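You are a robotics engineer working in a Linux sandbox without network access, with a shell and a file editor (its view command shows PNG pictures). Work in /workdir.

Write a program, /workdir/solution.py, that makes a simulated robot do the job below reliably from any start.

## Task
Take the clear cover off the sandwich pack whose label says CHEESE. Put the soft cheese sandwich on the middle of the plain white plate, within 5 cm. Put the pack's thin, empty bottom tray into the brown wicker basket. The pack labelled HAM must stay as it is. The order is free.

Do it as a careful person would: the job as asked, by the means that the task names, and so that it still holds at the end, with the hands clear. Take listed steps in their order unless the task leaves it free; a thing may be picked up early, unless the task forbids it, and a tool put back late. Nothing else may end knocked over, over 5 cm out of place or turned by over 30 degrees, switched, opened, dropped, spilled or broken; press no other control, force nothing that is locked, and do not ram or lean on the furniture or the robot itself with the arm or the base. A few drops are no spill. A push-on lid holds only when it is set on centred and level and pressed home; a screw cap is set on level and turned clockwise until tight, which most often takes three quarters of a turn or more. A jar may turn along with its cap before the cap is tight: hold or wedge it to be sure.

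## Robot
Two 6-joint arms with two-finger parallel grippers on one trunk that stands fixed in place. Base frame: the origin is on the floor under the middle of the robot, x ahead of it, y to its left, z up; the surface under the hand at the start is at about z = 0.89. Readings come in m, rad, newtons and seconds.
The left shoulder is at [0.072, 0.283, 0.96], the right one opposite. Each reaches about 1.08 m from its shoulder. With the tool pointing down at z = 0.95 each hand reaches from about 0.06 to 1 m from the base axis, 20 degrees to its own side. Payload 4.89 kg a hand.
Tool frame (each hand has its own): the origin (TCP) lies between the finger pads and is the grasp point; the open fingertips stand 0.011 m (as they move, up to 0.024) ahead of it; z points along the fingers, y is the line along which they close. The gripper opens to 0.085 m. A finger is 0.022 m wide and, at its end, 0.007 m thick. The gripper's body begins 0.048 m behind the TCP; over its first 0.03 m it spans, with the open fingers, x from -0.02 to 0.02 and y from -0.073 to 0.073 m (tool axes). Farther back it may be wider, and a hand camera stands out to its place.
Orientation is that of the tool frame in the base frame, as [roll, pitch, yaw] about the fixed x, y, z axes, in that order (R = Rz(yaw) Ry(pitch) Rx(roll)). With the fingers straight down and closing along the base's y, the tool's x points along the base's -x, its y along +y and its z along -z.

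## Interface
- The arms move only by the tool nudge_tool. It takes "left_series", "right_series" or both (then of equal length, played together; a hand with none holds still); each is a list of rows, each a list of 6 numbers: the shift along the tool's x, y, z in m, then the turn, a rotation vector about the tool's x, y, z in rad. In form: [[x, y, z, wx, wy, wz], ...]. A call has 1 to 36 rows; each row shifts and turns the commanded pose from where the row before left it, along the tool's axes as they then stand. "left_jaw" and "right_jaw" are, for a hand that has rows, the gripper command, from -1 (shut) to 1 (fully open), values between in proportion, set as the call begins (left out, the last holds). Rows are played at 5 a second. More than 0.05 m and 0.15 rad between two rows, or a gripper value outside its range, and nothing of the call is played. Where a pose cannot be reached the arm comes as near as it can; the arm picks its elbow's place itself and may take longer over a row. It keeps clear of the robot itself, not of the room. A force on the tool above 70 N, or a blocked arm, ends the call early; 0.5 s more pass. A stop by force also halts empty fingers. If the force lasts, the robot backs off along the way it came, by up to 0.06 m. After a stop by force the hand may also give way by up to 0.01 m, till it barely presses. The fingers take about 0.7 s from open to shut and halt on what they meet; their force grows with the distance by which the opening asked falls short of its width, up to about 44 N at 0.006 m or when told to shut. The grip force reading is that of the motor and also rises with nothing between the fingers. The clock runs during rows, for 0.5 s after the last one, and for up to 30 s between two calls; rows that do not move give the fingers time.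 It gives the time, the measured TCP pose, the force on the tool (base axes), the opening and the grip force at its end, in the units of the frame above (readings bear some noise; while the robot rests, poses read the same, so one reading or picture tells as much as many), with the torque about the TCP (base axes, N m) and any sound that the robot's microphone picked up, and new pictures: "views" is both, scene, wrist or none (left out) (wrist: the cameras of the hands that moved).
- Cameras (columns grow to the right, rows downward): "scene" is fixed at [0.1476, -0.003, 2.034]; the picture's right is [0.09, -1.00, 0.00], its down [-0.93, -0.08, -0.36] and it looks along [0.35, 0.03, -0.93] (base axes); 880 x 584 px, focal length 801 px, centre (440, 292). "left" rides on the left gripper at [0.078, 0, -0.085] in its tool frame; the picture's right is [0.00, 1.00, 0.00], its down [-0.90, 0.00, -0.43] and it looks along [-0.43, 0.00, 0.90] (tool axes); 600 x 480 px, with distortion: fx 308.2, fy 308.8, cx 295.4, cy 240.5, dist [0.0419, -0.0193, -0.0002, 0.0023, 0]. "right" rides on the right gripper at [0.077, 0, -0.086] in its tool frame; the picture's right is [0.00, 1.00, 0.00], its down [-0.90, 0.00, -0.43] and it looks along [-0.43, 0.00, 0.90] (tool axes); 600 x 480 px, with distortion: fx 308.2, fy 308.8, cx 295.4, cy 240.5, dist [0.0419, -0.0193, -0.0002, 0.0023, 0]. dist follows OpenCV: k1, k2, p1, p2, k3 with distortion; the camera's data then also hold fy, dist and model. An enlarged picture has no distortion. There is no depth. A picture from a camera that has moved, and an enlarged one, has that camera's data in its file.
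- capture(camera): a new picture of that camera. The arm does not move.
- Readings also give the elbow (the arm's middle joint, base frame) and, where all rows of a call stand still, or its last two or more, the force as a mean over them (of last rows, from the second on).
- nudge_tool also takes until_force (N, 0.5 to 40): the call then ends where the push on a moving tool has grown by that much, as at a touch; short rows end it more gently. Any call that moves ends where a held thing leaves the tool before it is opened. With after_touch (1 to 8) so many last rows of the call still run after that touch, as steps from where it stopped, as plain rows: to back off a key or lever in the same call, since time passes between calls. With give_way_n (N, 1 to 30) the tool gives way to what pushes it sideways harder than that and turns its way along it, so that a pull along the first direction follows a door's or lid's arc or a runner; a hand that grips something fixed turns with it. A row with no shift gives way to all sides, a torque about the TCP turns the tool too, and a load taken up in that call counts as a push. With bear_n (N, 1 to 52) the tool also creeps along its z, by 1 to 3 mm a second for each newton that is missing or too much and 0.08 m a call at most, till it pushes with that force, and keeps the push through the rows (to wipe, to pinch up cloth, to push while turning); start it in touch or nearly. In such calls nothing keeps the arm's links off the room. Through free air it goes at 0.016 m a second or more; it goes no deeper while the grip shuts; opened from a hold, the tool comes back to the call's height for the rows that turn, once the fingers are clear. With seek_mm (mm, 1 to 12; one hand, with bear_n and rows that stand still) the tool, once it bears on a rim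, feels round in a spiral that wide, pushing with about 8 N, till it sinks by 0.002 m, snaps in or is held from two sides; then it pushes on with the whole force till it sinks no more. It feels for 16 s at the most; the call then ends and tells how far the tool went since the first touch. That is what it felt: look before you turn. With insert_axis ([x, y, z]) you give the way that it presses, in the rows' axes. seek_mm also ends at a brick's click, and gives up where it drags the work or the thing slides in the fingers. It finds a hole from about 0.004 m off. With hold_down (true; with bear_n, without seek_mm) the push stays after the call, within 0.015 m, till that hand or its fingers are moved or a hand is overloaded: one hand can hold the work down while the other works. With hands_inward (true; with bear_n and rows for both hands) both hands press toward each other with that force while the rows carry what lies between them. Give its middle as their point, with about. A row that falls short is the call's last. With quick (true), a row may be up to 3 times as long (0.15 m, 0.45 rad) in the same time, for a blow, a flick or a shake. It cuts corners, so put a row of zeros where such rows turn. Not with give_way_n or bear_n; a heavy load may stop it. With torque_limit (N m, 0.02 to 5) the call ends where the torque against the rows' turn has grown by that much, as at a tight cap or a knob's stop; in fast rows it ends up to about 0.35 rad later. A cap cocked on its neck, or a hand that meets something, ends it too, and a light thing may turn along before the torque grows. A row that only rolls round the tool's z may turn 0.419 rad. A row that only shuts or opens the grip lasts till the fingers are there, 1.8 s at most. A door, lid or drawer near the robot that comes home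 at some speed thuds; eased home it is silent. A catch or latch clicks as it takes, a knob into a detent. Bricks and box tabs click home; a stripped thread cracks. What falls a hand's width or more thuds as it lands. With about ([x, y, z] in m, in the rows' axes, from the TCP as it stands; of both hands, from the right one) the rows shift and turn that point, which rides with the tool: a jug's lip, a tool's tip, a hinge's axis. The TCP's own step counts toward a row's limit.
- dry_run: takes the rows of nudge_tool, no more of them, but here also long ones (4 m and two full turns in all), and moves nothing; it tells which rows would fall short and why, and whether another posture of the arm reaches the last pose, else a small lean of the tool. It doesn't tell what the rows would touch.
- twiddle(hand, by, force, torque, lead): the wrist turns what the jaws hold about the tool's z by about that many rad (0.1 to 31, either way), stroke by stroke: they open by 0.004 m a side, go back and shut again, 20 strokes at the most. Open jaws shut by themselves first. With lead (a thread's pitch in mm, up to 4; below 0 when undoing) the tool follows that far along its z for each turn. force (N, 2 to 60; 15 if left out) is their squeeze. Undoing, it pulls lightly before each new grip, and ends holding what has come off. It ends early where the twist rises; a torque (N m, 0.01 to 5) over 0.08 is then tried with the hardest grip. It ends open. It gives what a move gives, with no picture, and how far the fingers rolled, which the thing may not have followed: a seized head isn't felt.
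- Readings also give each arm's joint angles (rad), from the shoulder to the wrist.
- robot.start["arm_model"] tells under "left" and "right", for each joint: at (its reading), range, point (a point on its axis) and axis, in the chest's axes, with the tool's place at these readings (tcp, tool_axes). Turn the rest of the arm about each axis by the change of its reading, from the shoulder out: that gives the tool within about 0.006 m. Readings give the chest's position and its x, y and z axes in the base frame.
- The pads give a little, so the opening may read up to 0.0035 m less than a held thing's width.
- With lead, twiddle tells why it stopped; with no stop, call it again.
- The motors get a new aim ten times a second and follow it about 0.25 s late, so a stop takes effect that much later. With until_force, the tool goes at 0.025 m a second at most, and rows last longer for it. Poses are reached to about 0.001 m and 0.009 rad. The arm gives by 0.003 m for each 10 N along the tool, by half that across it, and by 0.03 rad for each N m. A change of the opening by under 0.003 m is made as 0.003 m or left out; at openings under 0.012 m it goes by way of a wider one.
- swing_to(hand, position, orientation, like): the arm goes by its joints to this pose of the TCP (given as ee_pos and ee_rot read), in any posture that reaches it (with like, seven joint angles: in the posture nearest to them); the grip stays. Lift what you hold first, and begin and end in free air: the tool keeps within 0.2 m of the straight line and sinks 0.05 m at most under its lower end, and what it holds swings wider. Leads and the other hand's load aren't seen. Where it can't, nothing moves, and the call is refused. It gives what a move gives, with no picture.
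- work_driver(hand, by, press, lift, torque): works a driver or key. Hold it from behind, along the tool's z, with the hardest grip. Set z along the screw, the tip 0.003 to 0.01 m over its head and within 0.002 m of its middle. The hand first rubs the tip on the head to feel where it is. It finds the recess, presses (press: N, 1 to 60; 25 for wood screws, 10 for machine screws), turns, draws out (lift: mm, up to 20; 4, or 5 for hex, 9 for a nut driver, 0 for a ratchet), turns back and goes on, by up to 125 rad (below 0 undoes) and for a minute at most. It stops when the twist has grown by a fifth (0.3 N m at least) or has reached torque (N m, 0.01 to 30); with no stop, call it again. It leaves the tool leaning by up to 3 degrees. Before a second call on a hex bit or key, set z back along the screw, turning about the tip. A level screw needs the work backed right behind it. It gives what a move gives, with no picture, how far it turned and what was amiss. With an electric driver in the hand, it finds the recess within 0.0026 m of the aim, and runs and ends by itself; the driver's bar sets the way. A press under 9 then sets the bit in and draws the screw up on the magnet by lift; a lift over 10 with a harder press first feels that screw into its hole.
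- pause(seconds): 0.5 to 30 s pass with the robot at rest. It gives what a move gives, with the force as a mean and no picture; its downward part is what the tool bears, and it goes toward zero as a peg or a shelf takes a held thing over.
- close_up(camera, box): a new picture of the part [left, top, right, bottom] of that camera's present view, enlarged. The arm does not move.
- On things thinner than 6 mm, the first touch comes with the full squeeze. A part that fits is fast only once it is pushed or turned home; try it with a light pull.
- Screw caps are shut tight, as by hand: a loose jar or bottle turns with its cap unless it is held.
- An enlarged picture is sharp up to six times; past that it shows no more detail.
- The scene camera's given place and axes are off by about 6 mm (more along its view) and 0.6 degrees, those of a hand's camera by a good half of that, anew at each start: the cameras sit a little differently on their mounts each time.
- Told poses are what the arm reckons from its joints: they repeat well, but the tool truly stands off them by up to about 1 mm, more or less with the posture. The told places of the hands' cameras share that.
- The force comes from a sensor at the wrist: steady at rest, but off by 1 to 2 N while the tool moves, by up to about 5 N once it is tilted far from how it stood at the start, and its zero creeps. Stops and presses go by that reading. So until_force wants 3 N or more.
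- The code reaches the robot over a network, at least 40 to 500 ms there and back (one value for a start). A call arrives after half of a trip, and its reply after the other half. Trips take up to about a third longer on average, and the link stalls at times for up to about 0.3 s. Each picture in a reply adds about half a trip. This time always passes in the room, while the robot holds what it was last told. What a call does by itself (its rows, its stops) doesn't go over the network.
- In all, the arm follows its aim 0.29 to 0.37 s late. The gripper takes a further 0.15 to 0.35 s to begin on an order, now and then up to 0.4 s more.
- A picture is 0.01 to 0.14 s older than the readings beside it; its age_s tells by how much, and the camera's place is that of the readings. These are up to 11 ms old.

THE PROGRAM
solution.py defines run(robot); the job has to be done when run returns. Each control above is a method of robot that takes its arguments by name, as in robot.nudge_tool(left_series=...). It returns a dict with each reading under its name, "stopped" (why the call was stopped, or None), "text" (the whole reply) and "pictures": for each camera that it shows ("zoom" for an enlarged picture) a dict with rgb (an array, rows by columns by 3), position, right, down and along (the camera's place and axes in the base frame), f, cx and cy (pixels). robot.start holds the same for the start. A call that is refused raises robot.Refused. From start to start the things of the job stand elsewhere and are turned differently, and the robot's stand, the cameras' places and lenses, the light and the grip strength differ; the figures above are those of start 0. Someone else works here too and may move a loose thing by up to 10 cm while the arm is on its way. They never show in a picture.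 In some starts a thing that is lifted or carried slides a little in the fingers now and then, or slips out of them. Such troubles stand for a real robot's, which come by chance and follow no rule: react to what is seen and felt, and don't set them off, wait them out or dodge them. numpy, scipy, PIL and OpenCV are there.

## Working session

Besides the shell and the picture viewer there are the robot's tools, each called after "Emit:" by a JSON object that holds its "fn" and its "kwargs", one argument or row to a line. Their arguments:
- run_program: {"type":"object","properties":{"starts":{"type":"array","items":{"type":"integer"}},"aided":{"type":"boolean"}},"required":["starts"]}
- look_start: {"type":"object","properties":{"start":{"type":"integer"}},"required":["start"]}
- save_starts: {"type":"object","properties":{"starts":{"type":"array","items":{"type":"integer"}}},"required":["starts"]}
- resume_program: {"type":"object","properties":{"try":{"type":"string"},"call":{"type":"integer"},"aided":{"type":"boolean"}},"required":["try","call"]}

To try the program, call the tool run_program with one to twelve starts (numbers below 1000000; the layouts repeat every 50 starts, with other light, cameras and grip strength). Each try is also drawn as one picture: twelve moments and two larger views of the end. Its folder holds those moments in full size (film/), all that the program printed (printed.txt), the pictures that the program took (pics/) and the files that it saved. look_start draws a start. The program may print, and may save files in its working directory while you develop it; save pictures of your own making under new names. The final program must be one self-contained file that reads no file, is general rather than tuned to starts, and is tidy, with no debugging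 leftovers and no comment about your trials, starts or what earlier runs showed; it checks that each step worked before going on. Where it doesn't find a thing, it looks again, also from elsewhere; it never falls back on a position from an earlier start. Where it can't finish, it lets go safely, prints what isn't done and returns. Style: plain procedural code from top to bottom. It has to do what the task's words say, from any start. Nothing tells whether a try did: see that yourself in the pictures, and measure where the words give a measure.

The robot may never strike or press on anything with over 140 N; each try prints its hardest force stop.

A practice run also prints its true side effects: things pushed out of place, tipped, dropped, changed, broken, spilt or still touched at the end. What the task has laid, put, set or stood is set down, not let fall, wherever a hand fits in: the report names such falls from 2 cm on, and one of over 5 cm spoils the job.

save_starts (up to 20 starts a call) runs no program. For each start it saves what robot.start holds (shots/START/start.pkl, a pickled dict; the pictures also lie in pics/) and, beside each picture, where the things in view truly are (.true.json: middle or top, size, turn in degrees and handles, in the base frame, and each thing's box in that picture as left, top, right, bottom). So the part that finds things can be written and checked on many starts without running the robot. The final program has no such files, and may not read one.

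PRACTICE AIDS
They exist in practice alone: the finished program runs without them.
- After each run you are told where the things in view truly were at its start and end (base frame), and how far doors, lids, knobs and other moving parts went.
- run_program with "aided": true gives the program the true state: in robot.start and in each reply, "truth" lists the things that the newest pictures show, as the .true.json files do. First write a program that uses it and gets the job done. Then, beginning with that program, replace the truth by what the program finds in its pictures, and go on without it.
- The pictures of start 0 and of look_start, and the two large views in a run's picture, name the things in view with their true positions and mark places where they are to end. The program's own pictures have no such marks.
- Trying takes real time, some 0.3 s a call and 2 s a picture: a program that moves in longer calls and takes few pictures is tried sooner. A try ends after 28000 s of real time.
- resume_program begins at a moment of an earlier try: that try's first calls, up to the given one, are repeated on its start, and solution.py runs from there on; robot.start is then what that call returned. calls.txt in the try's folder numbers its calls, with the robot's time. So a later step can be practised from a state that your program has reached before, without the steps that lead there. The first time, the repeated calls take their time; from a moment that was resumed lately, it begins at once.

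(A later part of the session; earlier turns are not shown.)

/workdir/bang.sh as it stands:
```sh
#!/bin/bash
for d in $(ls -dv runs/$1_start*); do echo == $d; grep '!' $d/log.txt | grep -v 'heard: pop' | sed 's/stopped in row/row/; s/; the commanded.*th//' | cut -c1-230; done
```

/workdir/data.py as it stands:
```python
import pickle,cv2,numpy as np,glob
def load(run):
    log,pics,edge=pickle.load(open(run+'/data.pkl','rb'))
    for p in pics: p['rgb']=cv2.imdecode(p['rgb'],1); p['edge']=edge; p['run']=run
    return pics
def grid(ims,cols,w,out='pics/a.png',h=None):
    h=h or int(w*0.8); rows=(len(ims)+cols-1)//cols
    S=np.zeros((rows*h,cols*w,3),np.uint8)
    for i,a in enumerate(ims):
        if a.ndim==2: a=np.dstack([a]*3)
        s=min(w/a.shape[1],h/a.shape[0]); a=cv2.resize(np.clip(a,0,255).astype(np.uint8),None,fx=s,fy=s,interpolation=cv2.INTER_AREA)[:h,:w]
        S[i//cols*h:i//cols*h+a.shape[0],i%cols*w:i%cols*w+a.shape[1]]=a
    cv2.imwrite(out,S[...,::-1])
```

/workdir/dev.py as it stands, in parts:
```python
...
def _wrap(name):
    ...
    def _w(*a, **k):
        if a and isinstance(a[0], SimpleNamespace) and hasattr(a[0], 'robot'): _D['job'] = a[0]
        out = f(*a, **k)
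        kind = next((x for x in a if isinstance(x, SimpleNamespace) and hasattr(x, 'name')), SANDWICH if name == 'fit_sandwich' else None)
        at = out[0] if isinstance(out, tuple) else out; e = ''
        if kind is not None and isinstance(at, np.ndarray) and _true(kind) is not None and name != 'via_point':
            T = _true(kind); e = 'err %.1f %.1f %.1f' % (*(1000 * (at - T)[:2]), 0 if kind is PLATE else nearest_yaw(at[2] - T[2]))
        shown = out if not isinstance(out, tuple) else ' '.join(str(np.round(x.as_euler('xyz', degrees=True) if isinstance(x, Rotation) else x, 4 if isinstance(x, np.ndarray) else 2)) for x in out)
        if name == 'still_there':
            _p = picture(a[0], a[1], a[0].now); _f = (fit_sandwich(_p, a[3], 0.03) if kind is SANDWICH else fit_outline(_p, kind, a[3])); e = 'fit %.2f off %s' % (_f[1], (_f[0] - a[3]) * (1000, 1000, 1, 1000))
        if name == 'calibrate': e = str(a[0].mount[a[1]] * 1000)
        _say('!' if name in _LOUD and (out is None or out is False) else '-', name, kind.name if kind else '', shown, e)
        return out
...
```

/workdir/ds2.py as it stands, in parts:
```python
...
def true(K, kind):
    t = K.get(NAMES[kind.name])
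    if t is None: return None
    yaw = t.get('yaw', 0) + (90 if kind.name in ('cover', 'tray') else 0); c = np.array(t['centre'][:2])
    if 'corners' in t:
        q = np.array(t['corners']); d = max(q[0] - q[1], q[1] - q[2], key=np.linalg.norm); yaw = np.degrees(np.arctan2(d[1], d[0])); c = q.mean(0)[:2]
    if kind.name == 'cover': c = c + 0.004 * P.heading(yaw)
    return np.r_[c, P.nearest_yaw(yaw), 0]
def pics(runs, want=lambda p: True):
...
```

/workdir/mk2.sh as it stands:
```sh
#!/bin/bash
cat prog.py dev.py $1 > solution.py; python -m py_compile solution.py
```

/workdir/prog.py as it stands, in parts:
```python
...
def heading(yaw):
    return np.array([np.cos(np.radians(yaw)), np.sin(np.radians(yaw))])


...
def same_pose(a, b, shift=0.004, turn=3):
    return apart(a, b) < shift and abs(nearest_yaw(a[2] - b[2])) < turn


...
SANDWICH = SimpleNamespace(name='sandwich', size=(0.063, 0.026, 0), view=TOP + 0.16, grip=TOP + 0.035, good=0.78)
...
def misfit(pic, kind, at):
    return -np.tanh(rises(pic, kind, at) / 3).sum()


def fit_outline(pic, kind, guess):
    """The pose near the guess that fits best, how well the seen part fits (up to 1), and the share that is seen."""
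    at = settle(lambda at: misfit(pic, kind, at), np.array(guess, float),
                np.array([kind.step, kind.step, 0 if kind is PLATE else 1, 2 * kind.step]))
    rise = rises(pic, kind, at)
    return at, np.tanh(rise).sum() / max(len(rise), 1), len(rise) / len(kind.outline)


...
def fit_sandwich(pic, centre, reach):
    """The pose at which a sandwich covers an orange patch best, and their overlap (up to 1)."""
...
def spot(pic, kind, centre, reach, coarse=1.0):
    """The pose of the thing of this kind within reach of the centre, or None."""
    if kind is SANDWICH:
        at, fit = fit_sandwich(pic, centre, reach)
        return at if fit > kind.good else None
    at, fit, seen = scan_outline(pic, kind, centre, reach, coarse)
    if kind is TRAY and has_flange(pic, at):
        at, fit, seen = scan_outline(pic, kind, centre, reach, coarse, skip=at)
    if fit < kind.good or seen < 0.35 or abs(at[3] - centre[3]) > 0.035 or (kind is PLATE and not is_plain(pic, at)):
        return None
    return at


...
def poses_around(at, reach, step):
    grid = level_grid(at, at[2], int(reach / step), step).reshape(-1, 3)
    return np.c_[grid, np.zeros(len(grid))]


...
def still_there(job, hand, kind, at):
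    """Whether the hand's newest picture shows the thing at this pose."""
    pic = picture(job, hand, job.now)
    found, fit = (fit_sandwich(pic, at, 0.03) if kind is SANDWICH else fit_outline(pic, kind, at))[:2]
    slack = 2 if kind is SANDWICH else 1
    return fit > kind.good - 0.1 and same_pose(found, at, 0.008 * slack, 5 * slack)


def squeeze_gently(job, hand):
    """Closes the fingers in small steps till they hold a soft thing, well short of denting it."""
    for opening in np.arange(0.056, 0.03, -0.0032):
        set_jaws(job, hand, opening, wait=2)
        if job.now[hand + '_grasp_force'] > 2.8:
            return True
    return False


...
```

View /workdir/pics/a.png

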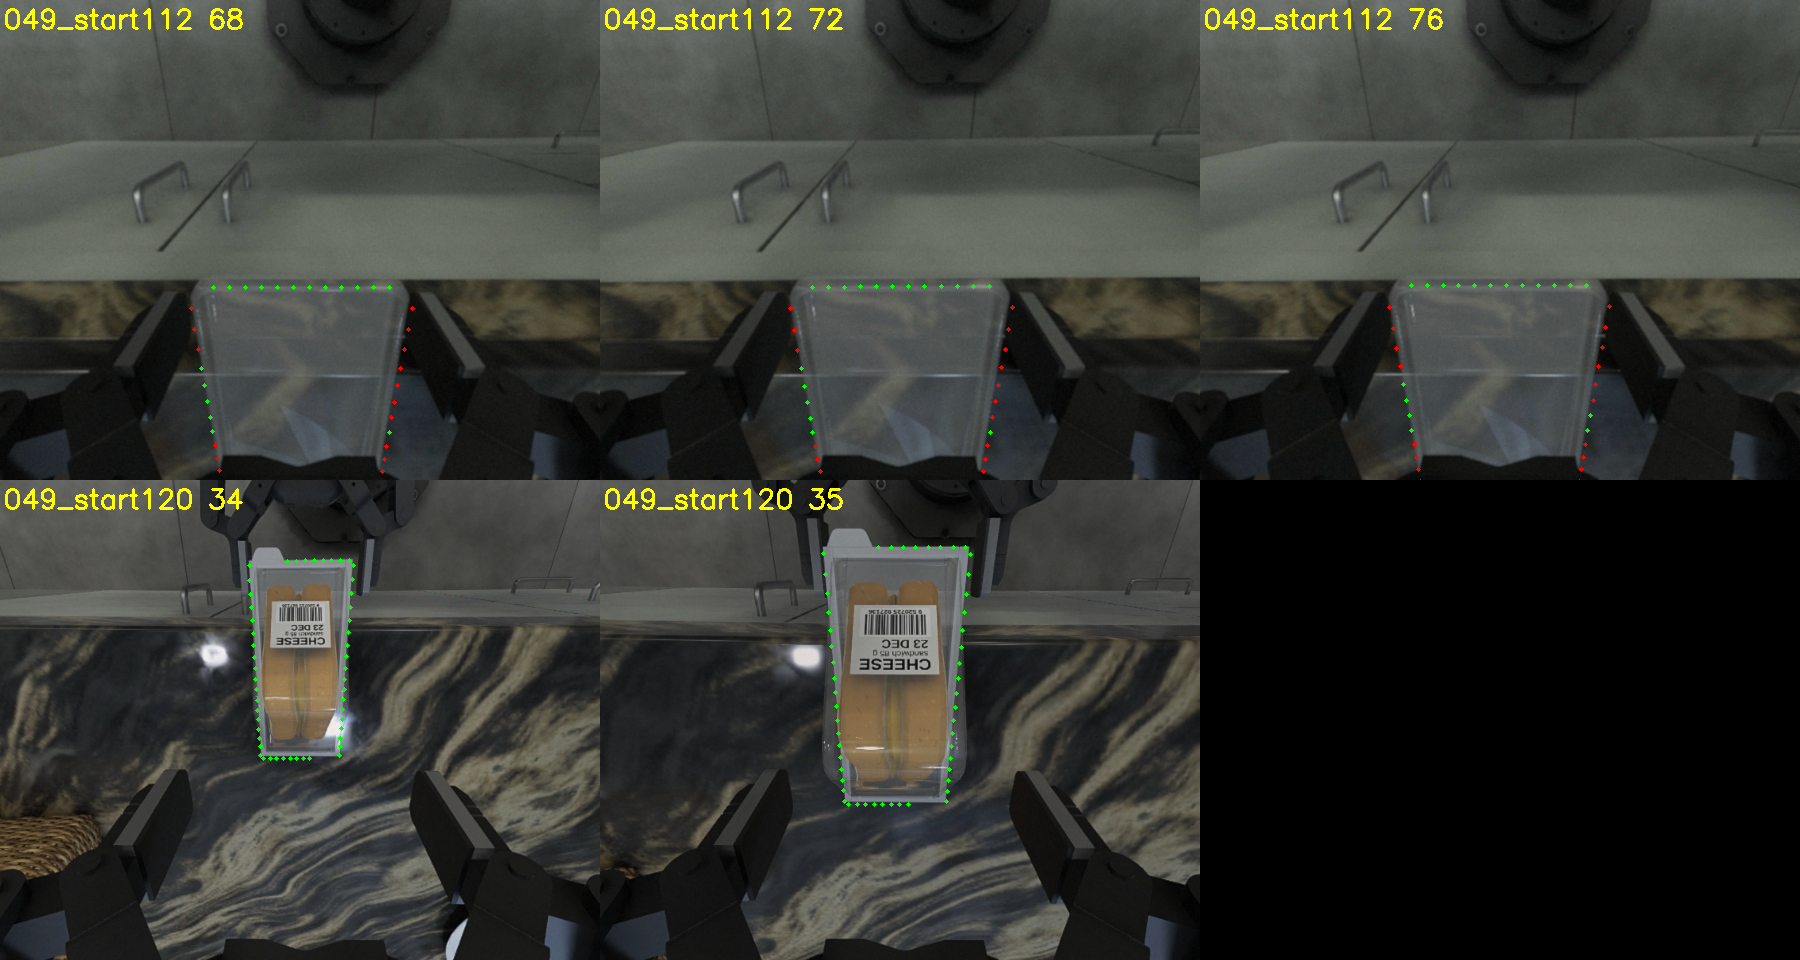

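```bash
cd /workdir; cat > t24.py <<'EOF'
from ds2 import *
from multiprocessing import Pool
cv2.setNumThreads(1)
def old(pic,kind,at):
    f,fit,_=P.fit_outline(pic,kind,at); return fit>kind.good-0.1 and P.same_pose(f,at,0.008,5)
def new(pic,kind,at):
    st=min(P.poses_around(at,0.0046,0.0015)+(0,0,0,at[3]),key=lambda p:P.misfit(pic,kind,p))
    f,fit,_=P.fit_outline(pic,kind,st); return fit>kind.good-0.1 and P.same_pose(f,at,0.008,5)
def go(d):
    out=[]; rng=np.random.default_rng(1)
    for q in pics([d[5:]], lambda p: 'grasp/' in p['tag'] and 'sandwich' not in p['tag']):
        kind=P.TRAY if 'tray' in q['tag'] else P.COVER
        T=true(q['K'],kind); T=np.r_[T[:3],0 if kind is P.TRAY else 0.009]
        name=kind.name+('-low' if 'lower' in q['tag'] else '')
        for lo,hi,n in ((0,0.004,5),(0.014,0.1,5)):
            for _ in range(n):
                at=T+np.r_[P.heading(rng.uniform(0,360))*rng.uniform(lo,hi),rng.normal()*0.4,0]
                out.append((name,lo>0,old(q,kind,at),new(q,kind,at)))
    return out
with Pool(4) as p: R=sum(p.map(go,sorted(glob.glob('runs/04[279]_start*'))),[])
for name in sorted({r[0] for r in R}):
    for neg in (False,True):
        r=np.array([x[2:] for x in R if x[0]==name and x[1]==neg]); print(name,'moved' if neg else 'there',len(r),'accepted old/new',r.sum(0))
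EOF
OMP_NUM_THREADS=1 timeout 550 python t24.py
```

```text
cover there 320 accepted old/new [316 320]
cover moved 320 accepted old/new [18 28]
tray there 160 accepted old/new [159 160]
tray moved 160 accepted old/new [1 3]
tray-low there 160 accepted old/new [158 160]
tray-low moved 160 accepted old/new [49 48]
```

```bash
cd /workdir; sed -i 's/f,fit,_=P.fit_outline(pic,kind,st); return fit>kind.good-0.1/f,fit,_=P.fit_outline(pic,kind,st); return fit>kind.good/' t24.py; OMP_NUM_THREADS=1 timeout 550 python t24.py; python - <<'EOF'
s = open('/workdir/prog.py').read()
old = s[s.index("    found, fit = (fit_sandwich(pic, at, 0.03)"):s.index("def squeeze_gently")]
new = '''    if kind is SANDWICH:
        found, fit = fit_sandwich(pic, at, 0.03)
        return fit > kind.good - 0.1 and same_pose(found, at, 0.016, 10)
    start = min(poses_around(at, 0.005, 0.0015) + (0, 0, 0, at[3]), key=lambda pose: misfit(pic, kind, pose))
    found, fit, _ = fit_outline(pic, kind, start)
    return fit > kind.good and same_pose(found, at, 0.008, 5)


'''
open('/workdir/prog.py', 'w').write(s.replace(old, new))
d = open('/workdir/dev.py').read()
d = d.replace("else fit_outline(_p, kind, a[3]))", "else fit_outline(_p, kind, min(poses_around(a[3], 0.005, 0.0015) + (0, 0, 0, a[3][3]), key=lambda pose: misfit(_p, kind, pose))))")
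open('/workdir/dev.py', 'w').write(d)
EOF
./mk2.sh
```

```text
cover there 320 accepted old/new [316 320]
cover moved 320 accepted old/new [18 24]
tray there 160 accepted old/new [159 160]
tray moved 160 accepted old/new [1 0]
tray-low there 160 accepted old/new [158 160]
tray-low moved 160 accepted old/new [49 25]
```

Emit:
{"fn": "run_program", "kwargs": {
  "starts": [124,125,126,127,128,129,130,131,132,133,134,135],
  "aided": true
}}

```text
start 124: the program ran to its end; ended at 198 s after 79 calls; force stops 0; side effects: none; picture: runs/050_start124/film.png
truly, at the start (base frame, m): sandwich pack middle [0.62, -0.1, 0.894], turned -90.0 degrees; cheese sandwich middle [0.619, -0.1, 0.915]; side plate middle [0.672, 0.093, 0.9], turned -129.0 degrees; wicker basket middle [0.911, -0.37, 0.939], turned -61.0 degrees; sandwich pack cover middle [0.616, -0.1, 0.939], turned -90.0 degrees
truly, at the end (base frame, m): sandwich pack middle [0.908, -0.362, 0.9], turned -150.0 degrees; cheese sandwich middle [0.676, 0.093, 0.918]; side plate middle [0.672, 0.093, 0.9], turned -129.0 degrees; wicker basket middle [0.911, -0.37, 0.939], turned -61.0 degrees; fork middle [0.577, -0.741, 0.907], turned -37.0 degrees; fork middle [0.559, -0.765, 0.903], turned -34.0 degrees; mug middle [0.72, 0.615, 0.937], turned -140.0 degrees; sandwich pack cover middle [0.756, 0.485, 0.939], turned -96.0 degrees; spotted plate middle [0.55, -0.8, 0.899], turned -90.0 degrees; ham sandwich middle [0.76, 0.485, 0.916]
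The job is done.

start 125: the program ran to its end; ended at 220 s after 82 calls; force stops 0; side effects: none; picture: runs/050_start125/film.png
truly, at the start (base frame, m): sandwich pack middle [0.67, -0.1, 0.894], turned -90.0 degrees; cheese sandwich middle [0.669, -0.101, 0.915]; side plate middle [0.689, 0.154, 0.9], turned -14.0 degrees; wicker basket middle [0.861, -0.413, 0.939], turned -106.0 degrees; sandwich pack cover middle [0.666, -0.1, 0.939], turned -90.0 degrees
truly, at the end (base frame, m): sandwich pack middle [0.858, -0.403, 0.9], turned -17.0 degrees; cheese sandwich middle [0.693, 0.155, 0.918]; side plate middle [0.689, 0.154, 0.9], turned -14.0 degrees; wicker basket middle [0.861, -0.413, 0.939], turned -106.0 degrees; fork middle [0.627, -0.741, 0.907], turned -37.0 degrees; fork middle [0.608, -0.765, 0.903], turned -34.0 degrees
truly, parts that move: microwave door turns from 0 (shut) to 98 (open) degrees: 0 at the start, 0 to 0 on the way, 0 at the end
The job is done.

start 126: the program ran to its end; ended at 186 s after 81 calls; force stops 0; side effects: none; picture: runs/050_start126/film.png
truly, at the start (base frame, m): sandwich pack middle [0.67, -0.05, 0.894], turned -90.0 degrees; cheese sandwich middle [0.669, -0.051, 0.915]; side plate middle [0.784, 0.159, 0.9], turned -114.0 degrees; wicker basket middle [0.712, -0.328, 0.939], turned -9.0 degrees; sandwich pack cover middle [0.666, -0.05, 0.939], turned -90.0 degrees
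truly, at the end (base frame, m): sandwich pack middle [0.713, -0.33, 0.9], turned -98.0 degrees; cheese sandwich middle [0.788, 0.16, 0.918]; side plate middle [0.784, 0.159, 0.9], turned -114.0 degrees; wicker basket middle [0.712, -0.328, 0.939], turned -9.0 degrees; fork middle [0.627, -0.691, 0.907], turned -37.0 degrees; fork middle [0.608, -0.715, 0.903], turned -34.0 degrees; spotted plate middle [0.6, -0.75, 0.899], turned -90.0 degrees
truly, parts that move: microwave door turns from 0 (shut) to 98 (open) degrees: 0 at the start, 0 to 0 on the way, 0 at the end
The job is done.

start 127: the program ran to its end; ended at 193 s after 82 calls; force stops 0; side effects: none; picture: runs/050_start127/film.png
truly, at the start (base frame, m): sandwich pack middle [0.57, -0.05, 0.894], turned -90.0 degrees; cheese sandwich middle [0.569, -0.051, 0.915]; side plate middle [0.584, 0.24, 0.9], turned 132.0 degrees; wicker basket middle [0.685, -0.271, 0.939], turned 128.0 degrees; sandwich pack cover middle [0.566, -0.05, 0.939], turned -90.0 degrees
truly, at the end (base frame, m): sandwich pack middle [0.685, -0.272, 0.9], turned -143.0 degrees; cheese sandwich middle [0.588, 0.24, 0.918]; side plate middle [0.584, 0.24, 0.9], turned 132.0 degrees; wicker basket middle [0.685, -0.271, 0.939], turned 128.0 degrees; fork middle [0.527, -0.691, 0.907], turned -37.0 degrees; fork middle [0.508, -0.715, 0.903], turned -34.0 degrees; spotted plate middle [0.5, -0.75, 0.899], turned -90.0 degrees; sandwich pack cover middle [0.706, 0.535, 0.939], turned -96.0 degrees; ham sandwich middle [0.71, 0.535, 0.916]; microwave door middle [0.675, -0.752, 1.043], turned to 0.0 degrees (shut 0.0, open 98.0); mug middle [0.67, 0.665, 0.937], turned -140.0 degrees; sandwich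 pack middle [0.71, 0.535, 0.894], turned -96.0 degrees
truly, parts that move: microwave door turns from 0 (shut) to 98 (open) degrees: 0 at the start, 0 to 0 on the way, 0 at the end
The job is done.

start 128: the program ran to its end; ended at 200 s after 79 calls; force stops 0; side effects: none; picture: runs/050_start128/film.png
truly, at the start (base frame, m): sandwich pack middle [0.62, -0.1, 0.894], turned -90.0 degrees; cheese sandwich middle [0.619, -0.101, 0.915]; side plate middle [0.636, 0.173, 0.9], turned 120.0 degrees; wicker basket middle [0.808, -0.44, 0.939], turned 9.0 degrees; sandwich pack cover middle [0.616, -0.1, 0.939], turned -90.0 degrees
truly, at the end (base frame, m): sandwich pack middle [0.808, -0.441, 0.9], turned -81.0 degrees; cheese sandwich middle [0.638, 0.173, 0.918]; side plate middle [0.636, 0.173, 0.9], turned 120.0 degrees; wicker basket middle [0.808, -0.44, 0.939], turned 9.0 degrees; fork middle [0.577, -0.741, 0.907], turned -37.0 degrees; fork middle [0.558, -0.765, 0.903], turned -34.0 degrees; mug middle [0.72, 0.615, 0.937], turned -140.0 degrees; sandwich pack cover middle [0.756, 0.485, 0.939], turned -96.0 degrees; spotted plate middle [0.55, -0.8, 0.899], turned -90.0 degrees; ham sandwich middle [0.76, 0.485, 0.916]
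truly, parts that move: microwave door turns from 0 (shut) to 98 (open) degrees: 0 at the start, 0 to 0 on the way, 0 at the end
The job is done.

start 129: the program ran to its end; ended at 187 s after 76 calls; force stops 0; side effects: none; picture: runs/050_start129/film.png
truly, at the start (base frame, m): sandwich pack middle [0.62, -0.05, 0.894], turned -90.0 degrees; cheese sandwich middle [0.619, -0.051, 0.915]; side plate middle [0.565, 0.175, 0.9], turned 168.0 degrees; wicker basket middle [0.875, -0.262, 0.939], turned -15.0 degrees; sandwich pack cover middle [0.616, -0.05, 0.939], turned -90.0 degrees; sandwich pack cover middle [0.756, 0.535, 0.939], turned -96.0 degrees; ham sandwich middle [0.76, 0.535, 0.916]
truly, at the end (base frame, m): sandwich pack middle [0.841, -0.265, 0.9], turned -95.0 degrees; cheese sandwich middle [0.57, 0.175, 0.918]; side plate middle [0.565, 0.175, 0.9], turned 168.0 degrees; wicker basket middle [0.875, -0.262, 0.939], turned -15.0 degrees; fork middle [0.577, -0.691, 0.907], turned -37.0 degrees; fork middle [0.558, -0.715, 0.903], turned -34.0 degrees; spotted plate middle [0.55, -0.75, 0.899], turned -90.0 degrees; sandwich pack cover middle [0.756, 0.535, 0.939], turned -96.0 degrees; ham sandwich middle [0.76, 0.535, 0.916]
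The job is done.

start 130: the program ran to its end; ended at 266 s after 95 calls; force stops 0; side effects: none; picture: runs/050_start130/film.png
truly, at the start (base frame, m): sandwich pack middle [0.62, -0.1, 0.894], turned -90.0 degrees; cheese sandwich middle [0.619, -0.101, 0.915]; side plate middle [0.673, 0.198, 0.9], turned -142.0 degrees; wicker basket middle [0.671, -0.377, 0.939], turned -178.0 degrees; sandwich pack cover middle [0.616, -0.1, 0.939], turned -90.0 degrees
truly, at the end (base frame, m): sandwich pack middle [0.67, -0.379, 0.9], turned -89.0 degrees; cheese sandwich middle [0.676, 0.196, 0.918]; side plate middle [0.673, 0.198, 0.9], turned -142.0 degrees; wicker basket middle [0.671, -0.377, 0.939], turned -178.0 degrees; fork middle [0.577, -0.741, 0.907], turned -37.0 degrees; fork middle [0.558, -0.765, 0.903], turned -34.0 degrees; mug middle [0.72, 0.615, 0.937], turned -140.0 degrees; sandwich pack cover middle [0.756, 0.485, 0.939], turned -96.0 degrees; spotted plate middle [0.55, -0.8, 0.899], turned -90.0 degrees; ham sandwich middle [0.76, 0.485, 0.916]
truly, parts that move: microwave door turns from 0 (shut) to 98 (open) degrees: 0 at the start, 0 to 0 on the way, 0 at the end
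The job is done.

start 131: the program ran to its end; ended at 187 s after 78 calls; force stops 0; side effects: none; picture: runs/050_start131/film.png
truly, at the start (base frame, m): sandwich pack middle [0.67, -0.05, 0.894], turned -90.0 degrees; cheese sandwich middle [0.669, -0.051, 0.915]; side plate middle [0.672, 0.199, 0.9], turned -78.0 degrees; wicker basket middle [0.695, -0.37, 0.939], turned -144.0 degrees; sandwich pack cover middle [0.666, -0.05, 0.939], turned -90.0 degrees
truly, at the end (base frame, m): sandwich pack middle [0.695, -0.369, 0.9], turned -55.0 degrees; cheese sandwich middle [0.676, 0.198, 0.918]; side plate middle [0.672, 0.199, 0.9], turned -78.0 degrees; wicker basket middle [0.695, -0.37, 0.939], turned -144.0 degrees; fork middle [0.608, -0.715, 0.903], turned -34.0 degrees; spotted plate middle [0.6, -0.75, 0.899], turned -90.0 degrees
truly, parts that move: microwave door turns from 0 (shut) to 98 (open) degrees: 0 at the start, 0 to 0 on the way, 0 at the end
The job is done.

start 132: the program ran to its end; ended at 192 s after 79 calls; force stops 0; side effects: none; picture: runs/050_start132/film.png
truly, at the start (base frame, m): sandwich pack middle [0.57, -0.1, 0.894], turned -90.0 degrees; cheese sandwich middle [0.569, -0.101, 0.915]; side plate middle [0.474, 0.114, 0.9], turned -36.0 degrees; wicker basket middle [0.615, -0.445, 0.939], turned 157.0 degrees; sandwich pack cover middle [0.566, -0.1, 0.939], turned -90.0 degrees; sandwich pack cover middle [0.706, 0.485, 0.939], turned -96.0 degrees; ham sandwich middle [0.71, 0.485, 0.916]
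truly, at the end (base frame, m): sandwich pack middle [0.615, -0.447, 0.9], turned -113.0 degrees; cheese sandwich middle [0.477, 0.113, 0.918]; side plate middle [0.474, 0.114, 0.9], turned -36.0 degrees; wicker basket middle [0.615, -0.445, 0.939], turned 157.0 degrees; fork middle [0.527, -0.741, 0.907], turned -37.0 degrees; sandwich pack cover middle [0.706, 0.485, 0.939], turned -96.0 degrees; mug middle [0.67, 0.615, 0.937], turned -140.0 degrees; fork middle [0.508, -0.765, 0.903], turned -34.0 degrees; ham sandwich middle [0.71, 0.485, 0.916]; sandwich pack middle [0.71, 0.485, 0.894], turned -96.0 degrees; spotted plate middle [0.5, -0.8, 0.899], turned -90.0 degrees; microwave door middle [0.675, -0.802, 1.043], turned to 0.0 degrees (shut 0.0, open 98.0)
truly, parts that move: microwave door turns from 0 (shut) to 98 (open) degrees: 0 at the start, 0 to 0 on the way, 0 at the end
The job is done.

start 133: the program ran to its end; ended at 204 s after 80 calls; force stops 0; side effects: none; picture: runs/050_start133/film.png
truly, at the start (base frame, m): sandwich pack middle [0.62, -0.05, 0.894], turned -90.0 degrees; cheese sandwich middle [0.619, -0.051, 0.915]; side plate middle [0.525, 0.462, 0.9], turned 165.0 degrees; wicker basket middle [0.651, -0.307, 0.939], turned 12.0 degrees; sandwich pack cover middle [0.616, -0.05, 0.939], turned -90.0 degrees
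truly, at the end (base frame, m): sandwich pack middle [0.651, -0.308, 0.9], turned -78.0 degrees; cheese sandwich middle [0.527, 0.462, 0.918]; side plate middle [0.525, 0.462, 0.9], turned 165.0 degrees; wicker basket middle [0.651, -0.307, 0.939], turned 12.0 degrees; fork middle [0.577, -0.691, 0.907], turned -37.0 degrees; fork middle [0.558, -0.715, 0.903], turned -34.0 degrees; spotted plate middle [0.55, -0.75, 0.899], turned -90.0 degrees; sandwich pack cover middle [0.756, 0.535, 0.939], turned -96.0 degrees; ham sandwich middle [0.76, 0.535, 0.916]
truly, parts that move: top drawer slides from 0 (shut) to 380 (open) mm: 0 at the start, 0 to 0 on the way, 0 at the end; toaster browning dial turns from 0 (shut) to 250 (open) degrees: 100 at the start, 100 to 100 on the way, 100 at the end
The job is done.

start 134: the program ran to its end; ended at 191 s after 78 calls; force stops 0; side effects: none; picture: runs/050_start134/film.png
truly, at the start (base frame, m): sandwich pack middle [0.62, -0.05, 0.894], turned -90.0 degrees; cheese sandwich middle [0.619, -0.05, 0.915]; side plate middle [0.728, 0.177, 0.9], turned -58.0 degrees; wicker basket middle [0.714, -0.313, 0.939], turned 74.0 degrees; sandwich pack cover middle [0.616, -0.05, 0.939], turned -90.0 degrees
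truly, at the end (base frame, m): sandwich pack middle [0.716, -0.312, 0.9], turned -17.0 degrees; cheese sandwich middle [0.732, 0.176, 0.918]; side plate middle [0.728, 0.177, 0.9], turned -58.0 degrees; wicker basket middle [0.714, -0.313, 0.939], turned 74.0 degrees; fork middle [0.577, -0.691, 0.907], turned -37.0 degrees; fork middle [0.559, -0.715, 0.903], turned -34.0 degrees; spotted plate middle [0.55, -0.75, 0.899], turned -90.0 degrees; sandwich pack cover middle [0.756, 0.535, 0.939], turned -96.0 degrees; ham sandwich middle [0.76, 0.535, 0.916]
truly, parts that move: microwave door turns from 0 (shut) to 98 (open) degrees: 0 at the start, 0 to 0 on the way, 0 at the end
The job is done.

start 135: the program ran to its end; ended at 204 s after 79 calls; force stops 0; side effects: none; picture: runs/050_start135/film.png
truly, at the start (base frame, m): sandwich pack middle [0.62, -0.1, 0.894], turned -90.0 degrees; cheese sandwich middle [0.619, -0.101, 0.915]; side plate middle [0.646, 0.166, 0.9], turned 8.0 degrees; wicker basket middle [0.727, -0.344, 0.939], turned 11.0 degrees; sandwich pack cover middle [0.616, -0.1, 0.939], turned -90.0 degrees
truly, at the end (base frame, m): sandwich pack middle [0.727, -0.344, 0.9], turned -78.0 degrees; cheese sandwich middle [0.65, 0.166, 0.918]; side plate middle [0.646, 0.166, 0.9], turned 8.0 degrees; wicker basket middle [0.727, -0.344, 0.939], turned 11.0 degrees; fork middle [0.577, -0.741, 0.907], turned -37.0 degrees; fork middle [0.558, -0.765, 0.903], turned -34.0 degrees; mug middle [0.72, 0.615, 0.937], turned -140.0 degrees; sandwich pack cover middle [0.756, 0.485, 0.939], turned -96.0 degrees; spotted plate middle [0.55, -0.8, 0.899], turned -90.0 degrees; ham sandwich middle [0.76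, 0.485, 0.916]
truly, parts that move: microwave door turns from 0 (shut) to 98 (open) degrees: 0 at the start, 0 to 0 on the way, 0 at the end
The job is done.
```

```bash
cd /workdir; ./bang.sh 050 | sed 's/L \[[^R]*R/R/' | cut -c1-200;  awk '$1>=26 && $1<=50' runs/050_start130/log.txt | grep -v "via_point\|spot_edge\|scan_outline\|view_from" | cut -c1-190 | head -24
```

```text
== runs/050_start124
 73  187.4 ! move<carry<lower_tray_into_basket<put_tray_in_basket R [0.8828, -0.3195, 1.0195] 0.0627 0.1 row 3 (right hand): the held thing left the toole
 73  187.4 ! carry  False 
== runs/050_start125
 71  194.0 ! move<lower<lower_tray_into_basket<put_tray_in_basket R [0.8437, -0.4666, 0.9532] 0.07 23.6 row 19 (right hand): the arm was blocked (forearm on something outside); the co
 72  196.3 ! move<lower<lower_tray_into_basket<put_tray_in_basket R [0.8451, -0.4645, 0.9423] 0.07 24.2 row 8 (right hand): the arm was blocked (forearm on something outside); the com
 72  196.3 ! lower  False 
 75  206.9 ! move<lower<lower_tray_into_basket<put_tray_in_basket R [0.8366, -0.4591, 0.9519] 0.07 24.1 row 19 (right hand): the arm was blocked (forearm on something outside); the co
 76  209.8 ! move<lower<lower_tray_into_basket<put_tray_in_basket R [0.8429, -0.4636, 0.9288] 0.07 23.9 row 9 (right hand): the arm was blocked (forearm on something outside); the com
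 77  210.8 ! set_jaws<release<put_tray_in_basket R [0.8427, -0.4622, 0.9252] 0.0801 0.0 row 1 (right hand): the arm was blocked (forearm on something outside); the com
== runs/050_start126
== runs/050_start127
== runs/050_start128
== runs/050_start129
 70  176.7 ! move<carry<put_tray_in_basket R [0.8147, -0.2447, 1.0701] 0.0645 0.0 row 23 (right hand): the held thing left the tool
 70  176.7 ! carry  False 
== runs/050_start130
== runs/050_start131
== runs/050_start132
== runs/050_start133
== runs/050_start134
== runs/050_start135
 27   79.8 - close_in cover [ 0.461  -0.1    -0.4804  0.0101] err -1.0 -0.9 0.5
 28   82.5 . move<grasp<bring_pack_to_edge<take_cover_off L [0.3792, 0.4797, 1.1491] 0.0851 0.1 R [0.4604, -0.0999, 0.9998] 0.0851 0.0 
 28   82.5 - still_there cover True fit 0.87 off [-0.3618  0.7129 -0.2002  1.6913]
 29   86.0 . move<lower<grasp<bring_pack_to_edge L [0.3792, 0.4798, 1.149] 0.0851 0.0 R [0.4612, -0.0993, 0.9519] 0.0851 0.0 
 29   86.0 - lower  True 
 30   88.4 . set_jaws<grasp<bring_pack_to_edge<take_cover_off L [0.3792, 0.4797, 1.149] 0.0851 0.0 R [0.4613, -0.0993, 0.9521] 0.0659 19.1 
 30   88.4 - grasp cover True 
 31   90.9 . move<carry<bring_pack_to_edge<take_cover_off L [0.3792, 0.4797, 1.1491] 0.0851 0.0 R [0.4322, -0.1003, 0.9601] 0.0653 17.1 
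 31   90.9 - carry  True 
 32   92.4 . move<lower<bring_pack_to_edge<take_cover_off L [0.3792, 0.4797, 1.149] 0.0851 0.1 R [0.4324, -0.1003, 0.9601] 0.0653 16.9 stopped in row 3 (right hand): the force on the tool ch
 32   92.4 - lower  True 
 33   94.2 . set_jaws<release<bring_pack_to_edge<take_cover_off L [0.3792, 0.4797, 1.149] 0.0851 0.1 R [0.4323, -0.1004, 0.9601] 0.0851 0.0 
 34   96.2 . move<release<bring_pack_to_edge<take_cover_off L [0.3792, 0.4797, 1.149] 0.0851 0.0 R [0.4322, -0.1003, 1.0396] 0.0851 0.1 
 36   99.7 - close_in cover [ 0.4429 -0.1004  0.259   0.0105] err -1.1 -0.4 0.3
 37  102.5 . move<grasp<bring_pack_to_edge<take_cover_off L [0.3792, 0.4797, 1.1491] 0.0851 0.1 R [0.4429, -0.1005, 1.0007] 0.0851 0.2 
 37  102.5 - still_there cover True fit 0.85 off [-0.174   0.0474 -0.158   1.3813]
 38  106.0 . move<lower<grasp<bring_pack_to_edge L [0.3792, 0.4797, 1.149] 0.0851 0.0 R [0.4431, -0.1004, 0.9513] 0.0851 0.1 
 38  106.0 - lower  True 
 39  108.7 . set_jaws<grasp<bring_pack_to_edge<take_cover_off L [0.3792, 0.4797, 1.149] 0.0851 0.0 R [0.4431, -0.1005, 0.9516] 0.0664 19.6 
 39  108.7 - grasp cover True 
 40  110.5 . move<carry<bring_pack_to_edge<take_cover_off L [0.3792, 0.4797, 1.149] 0.0851 0.0 R [0.432, -0.0999, 0.9603] 0.0664 20.0 
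 40  110.5 - carry  True 
 41  112.3 . move<lower<bring_pack_to_edge<take_cover_off L [0.3792, 0.4797, 1.149] 0.0851 0.0 R [0.4321, -0.0999, 0.952] 0.0664 19.4 
 41  112.3 - lower  True 
```

```bash
cd /workdir; ls; wc -l prog.py; grep -l blocked runs/*/log.txt; ls runs/050_start125 runs/050_start125/film
```

```text
__pycache__
a.out
b.out
bang.sh
col.py
data.py
dev.py
ds.py
ds2.py
e1.py
e10.py
e11.py
e2.py
e3.py
e4.py
e5.py
e6.py
e7.py
e8.py
e9.py
kin.py
lib.py
mk.sh
mk2.sh
mkd.sh
per.py
pics
prog.py
prog_v038.py
prog_v044.py
runs
sheet.py
shots
showlog.py
solution.py
start0
t1.py
t10.py
t11.py
t12.py
t13.py
t14.py
t15.py
t16.py
t17.py
t18.py
t19.py
t2.py
t20.py
t21.py
t22.py
t23.py
t24.py
t3.py
t4.py
t5.py
t6.py
t7.py
t8.out
t8.py
t9.py
truth.py
vis.py
x1.py
x2.py
x3.py
x4.py
x5.py
xdrop.py
1008 prog.py
runs/050_start125/log.txt
runs/050_start125:
calls.txt
data.pkl
film
film.png
log.txt
pics
printed.txt
solution.py

runs/050_start125/film:
00_0s.png
01_21s.png
02_36s.png
03_54s.png
04_71s.png
05_82s.png
06_100s.png
07_112s.png
08_136s.png
09_163s.png
10_188s.png
11_220s.png
```

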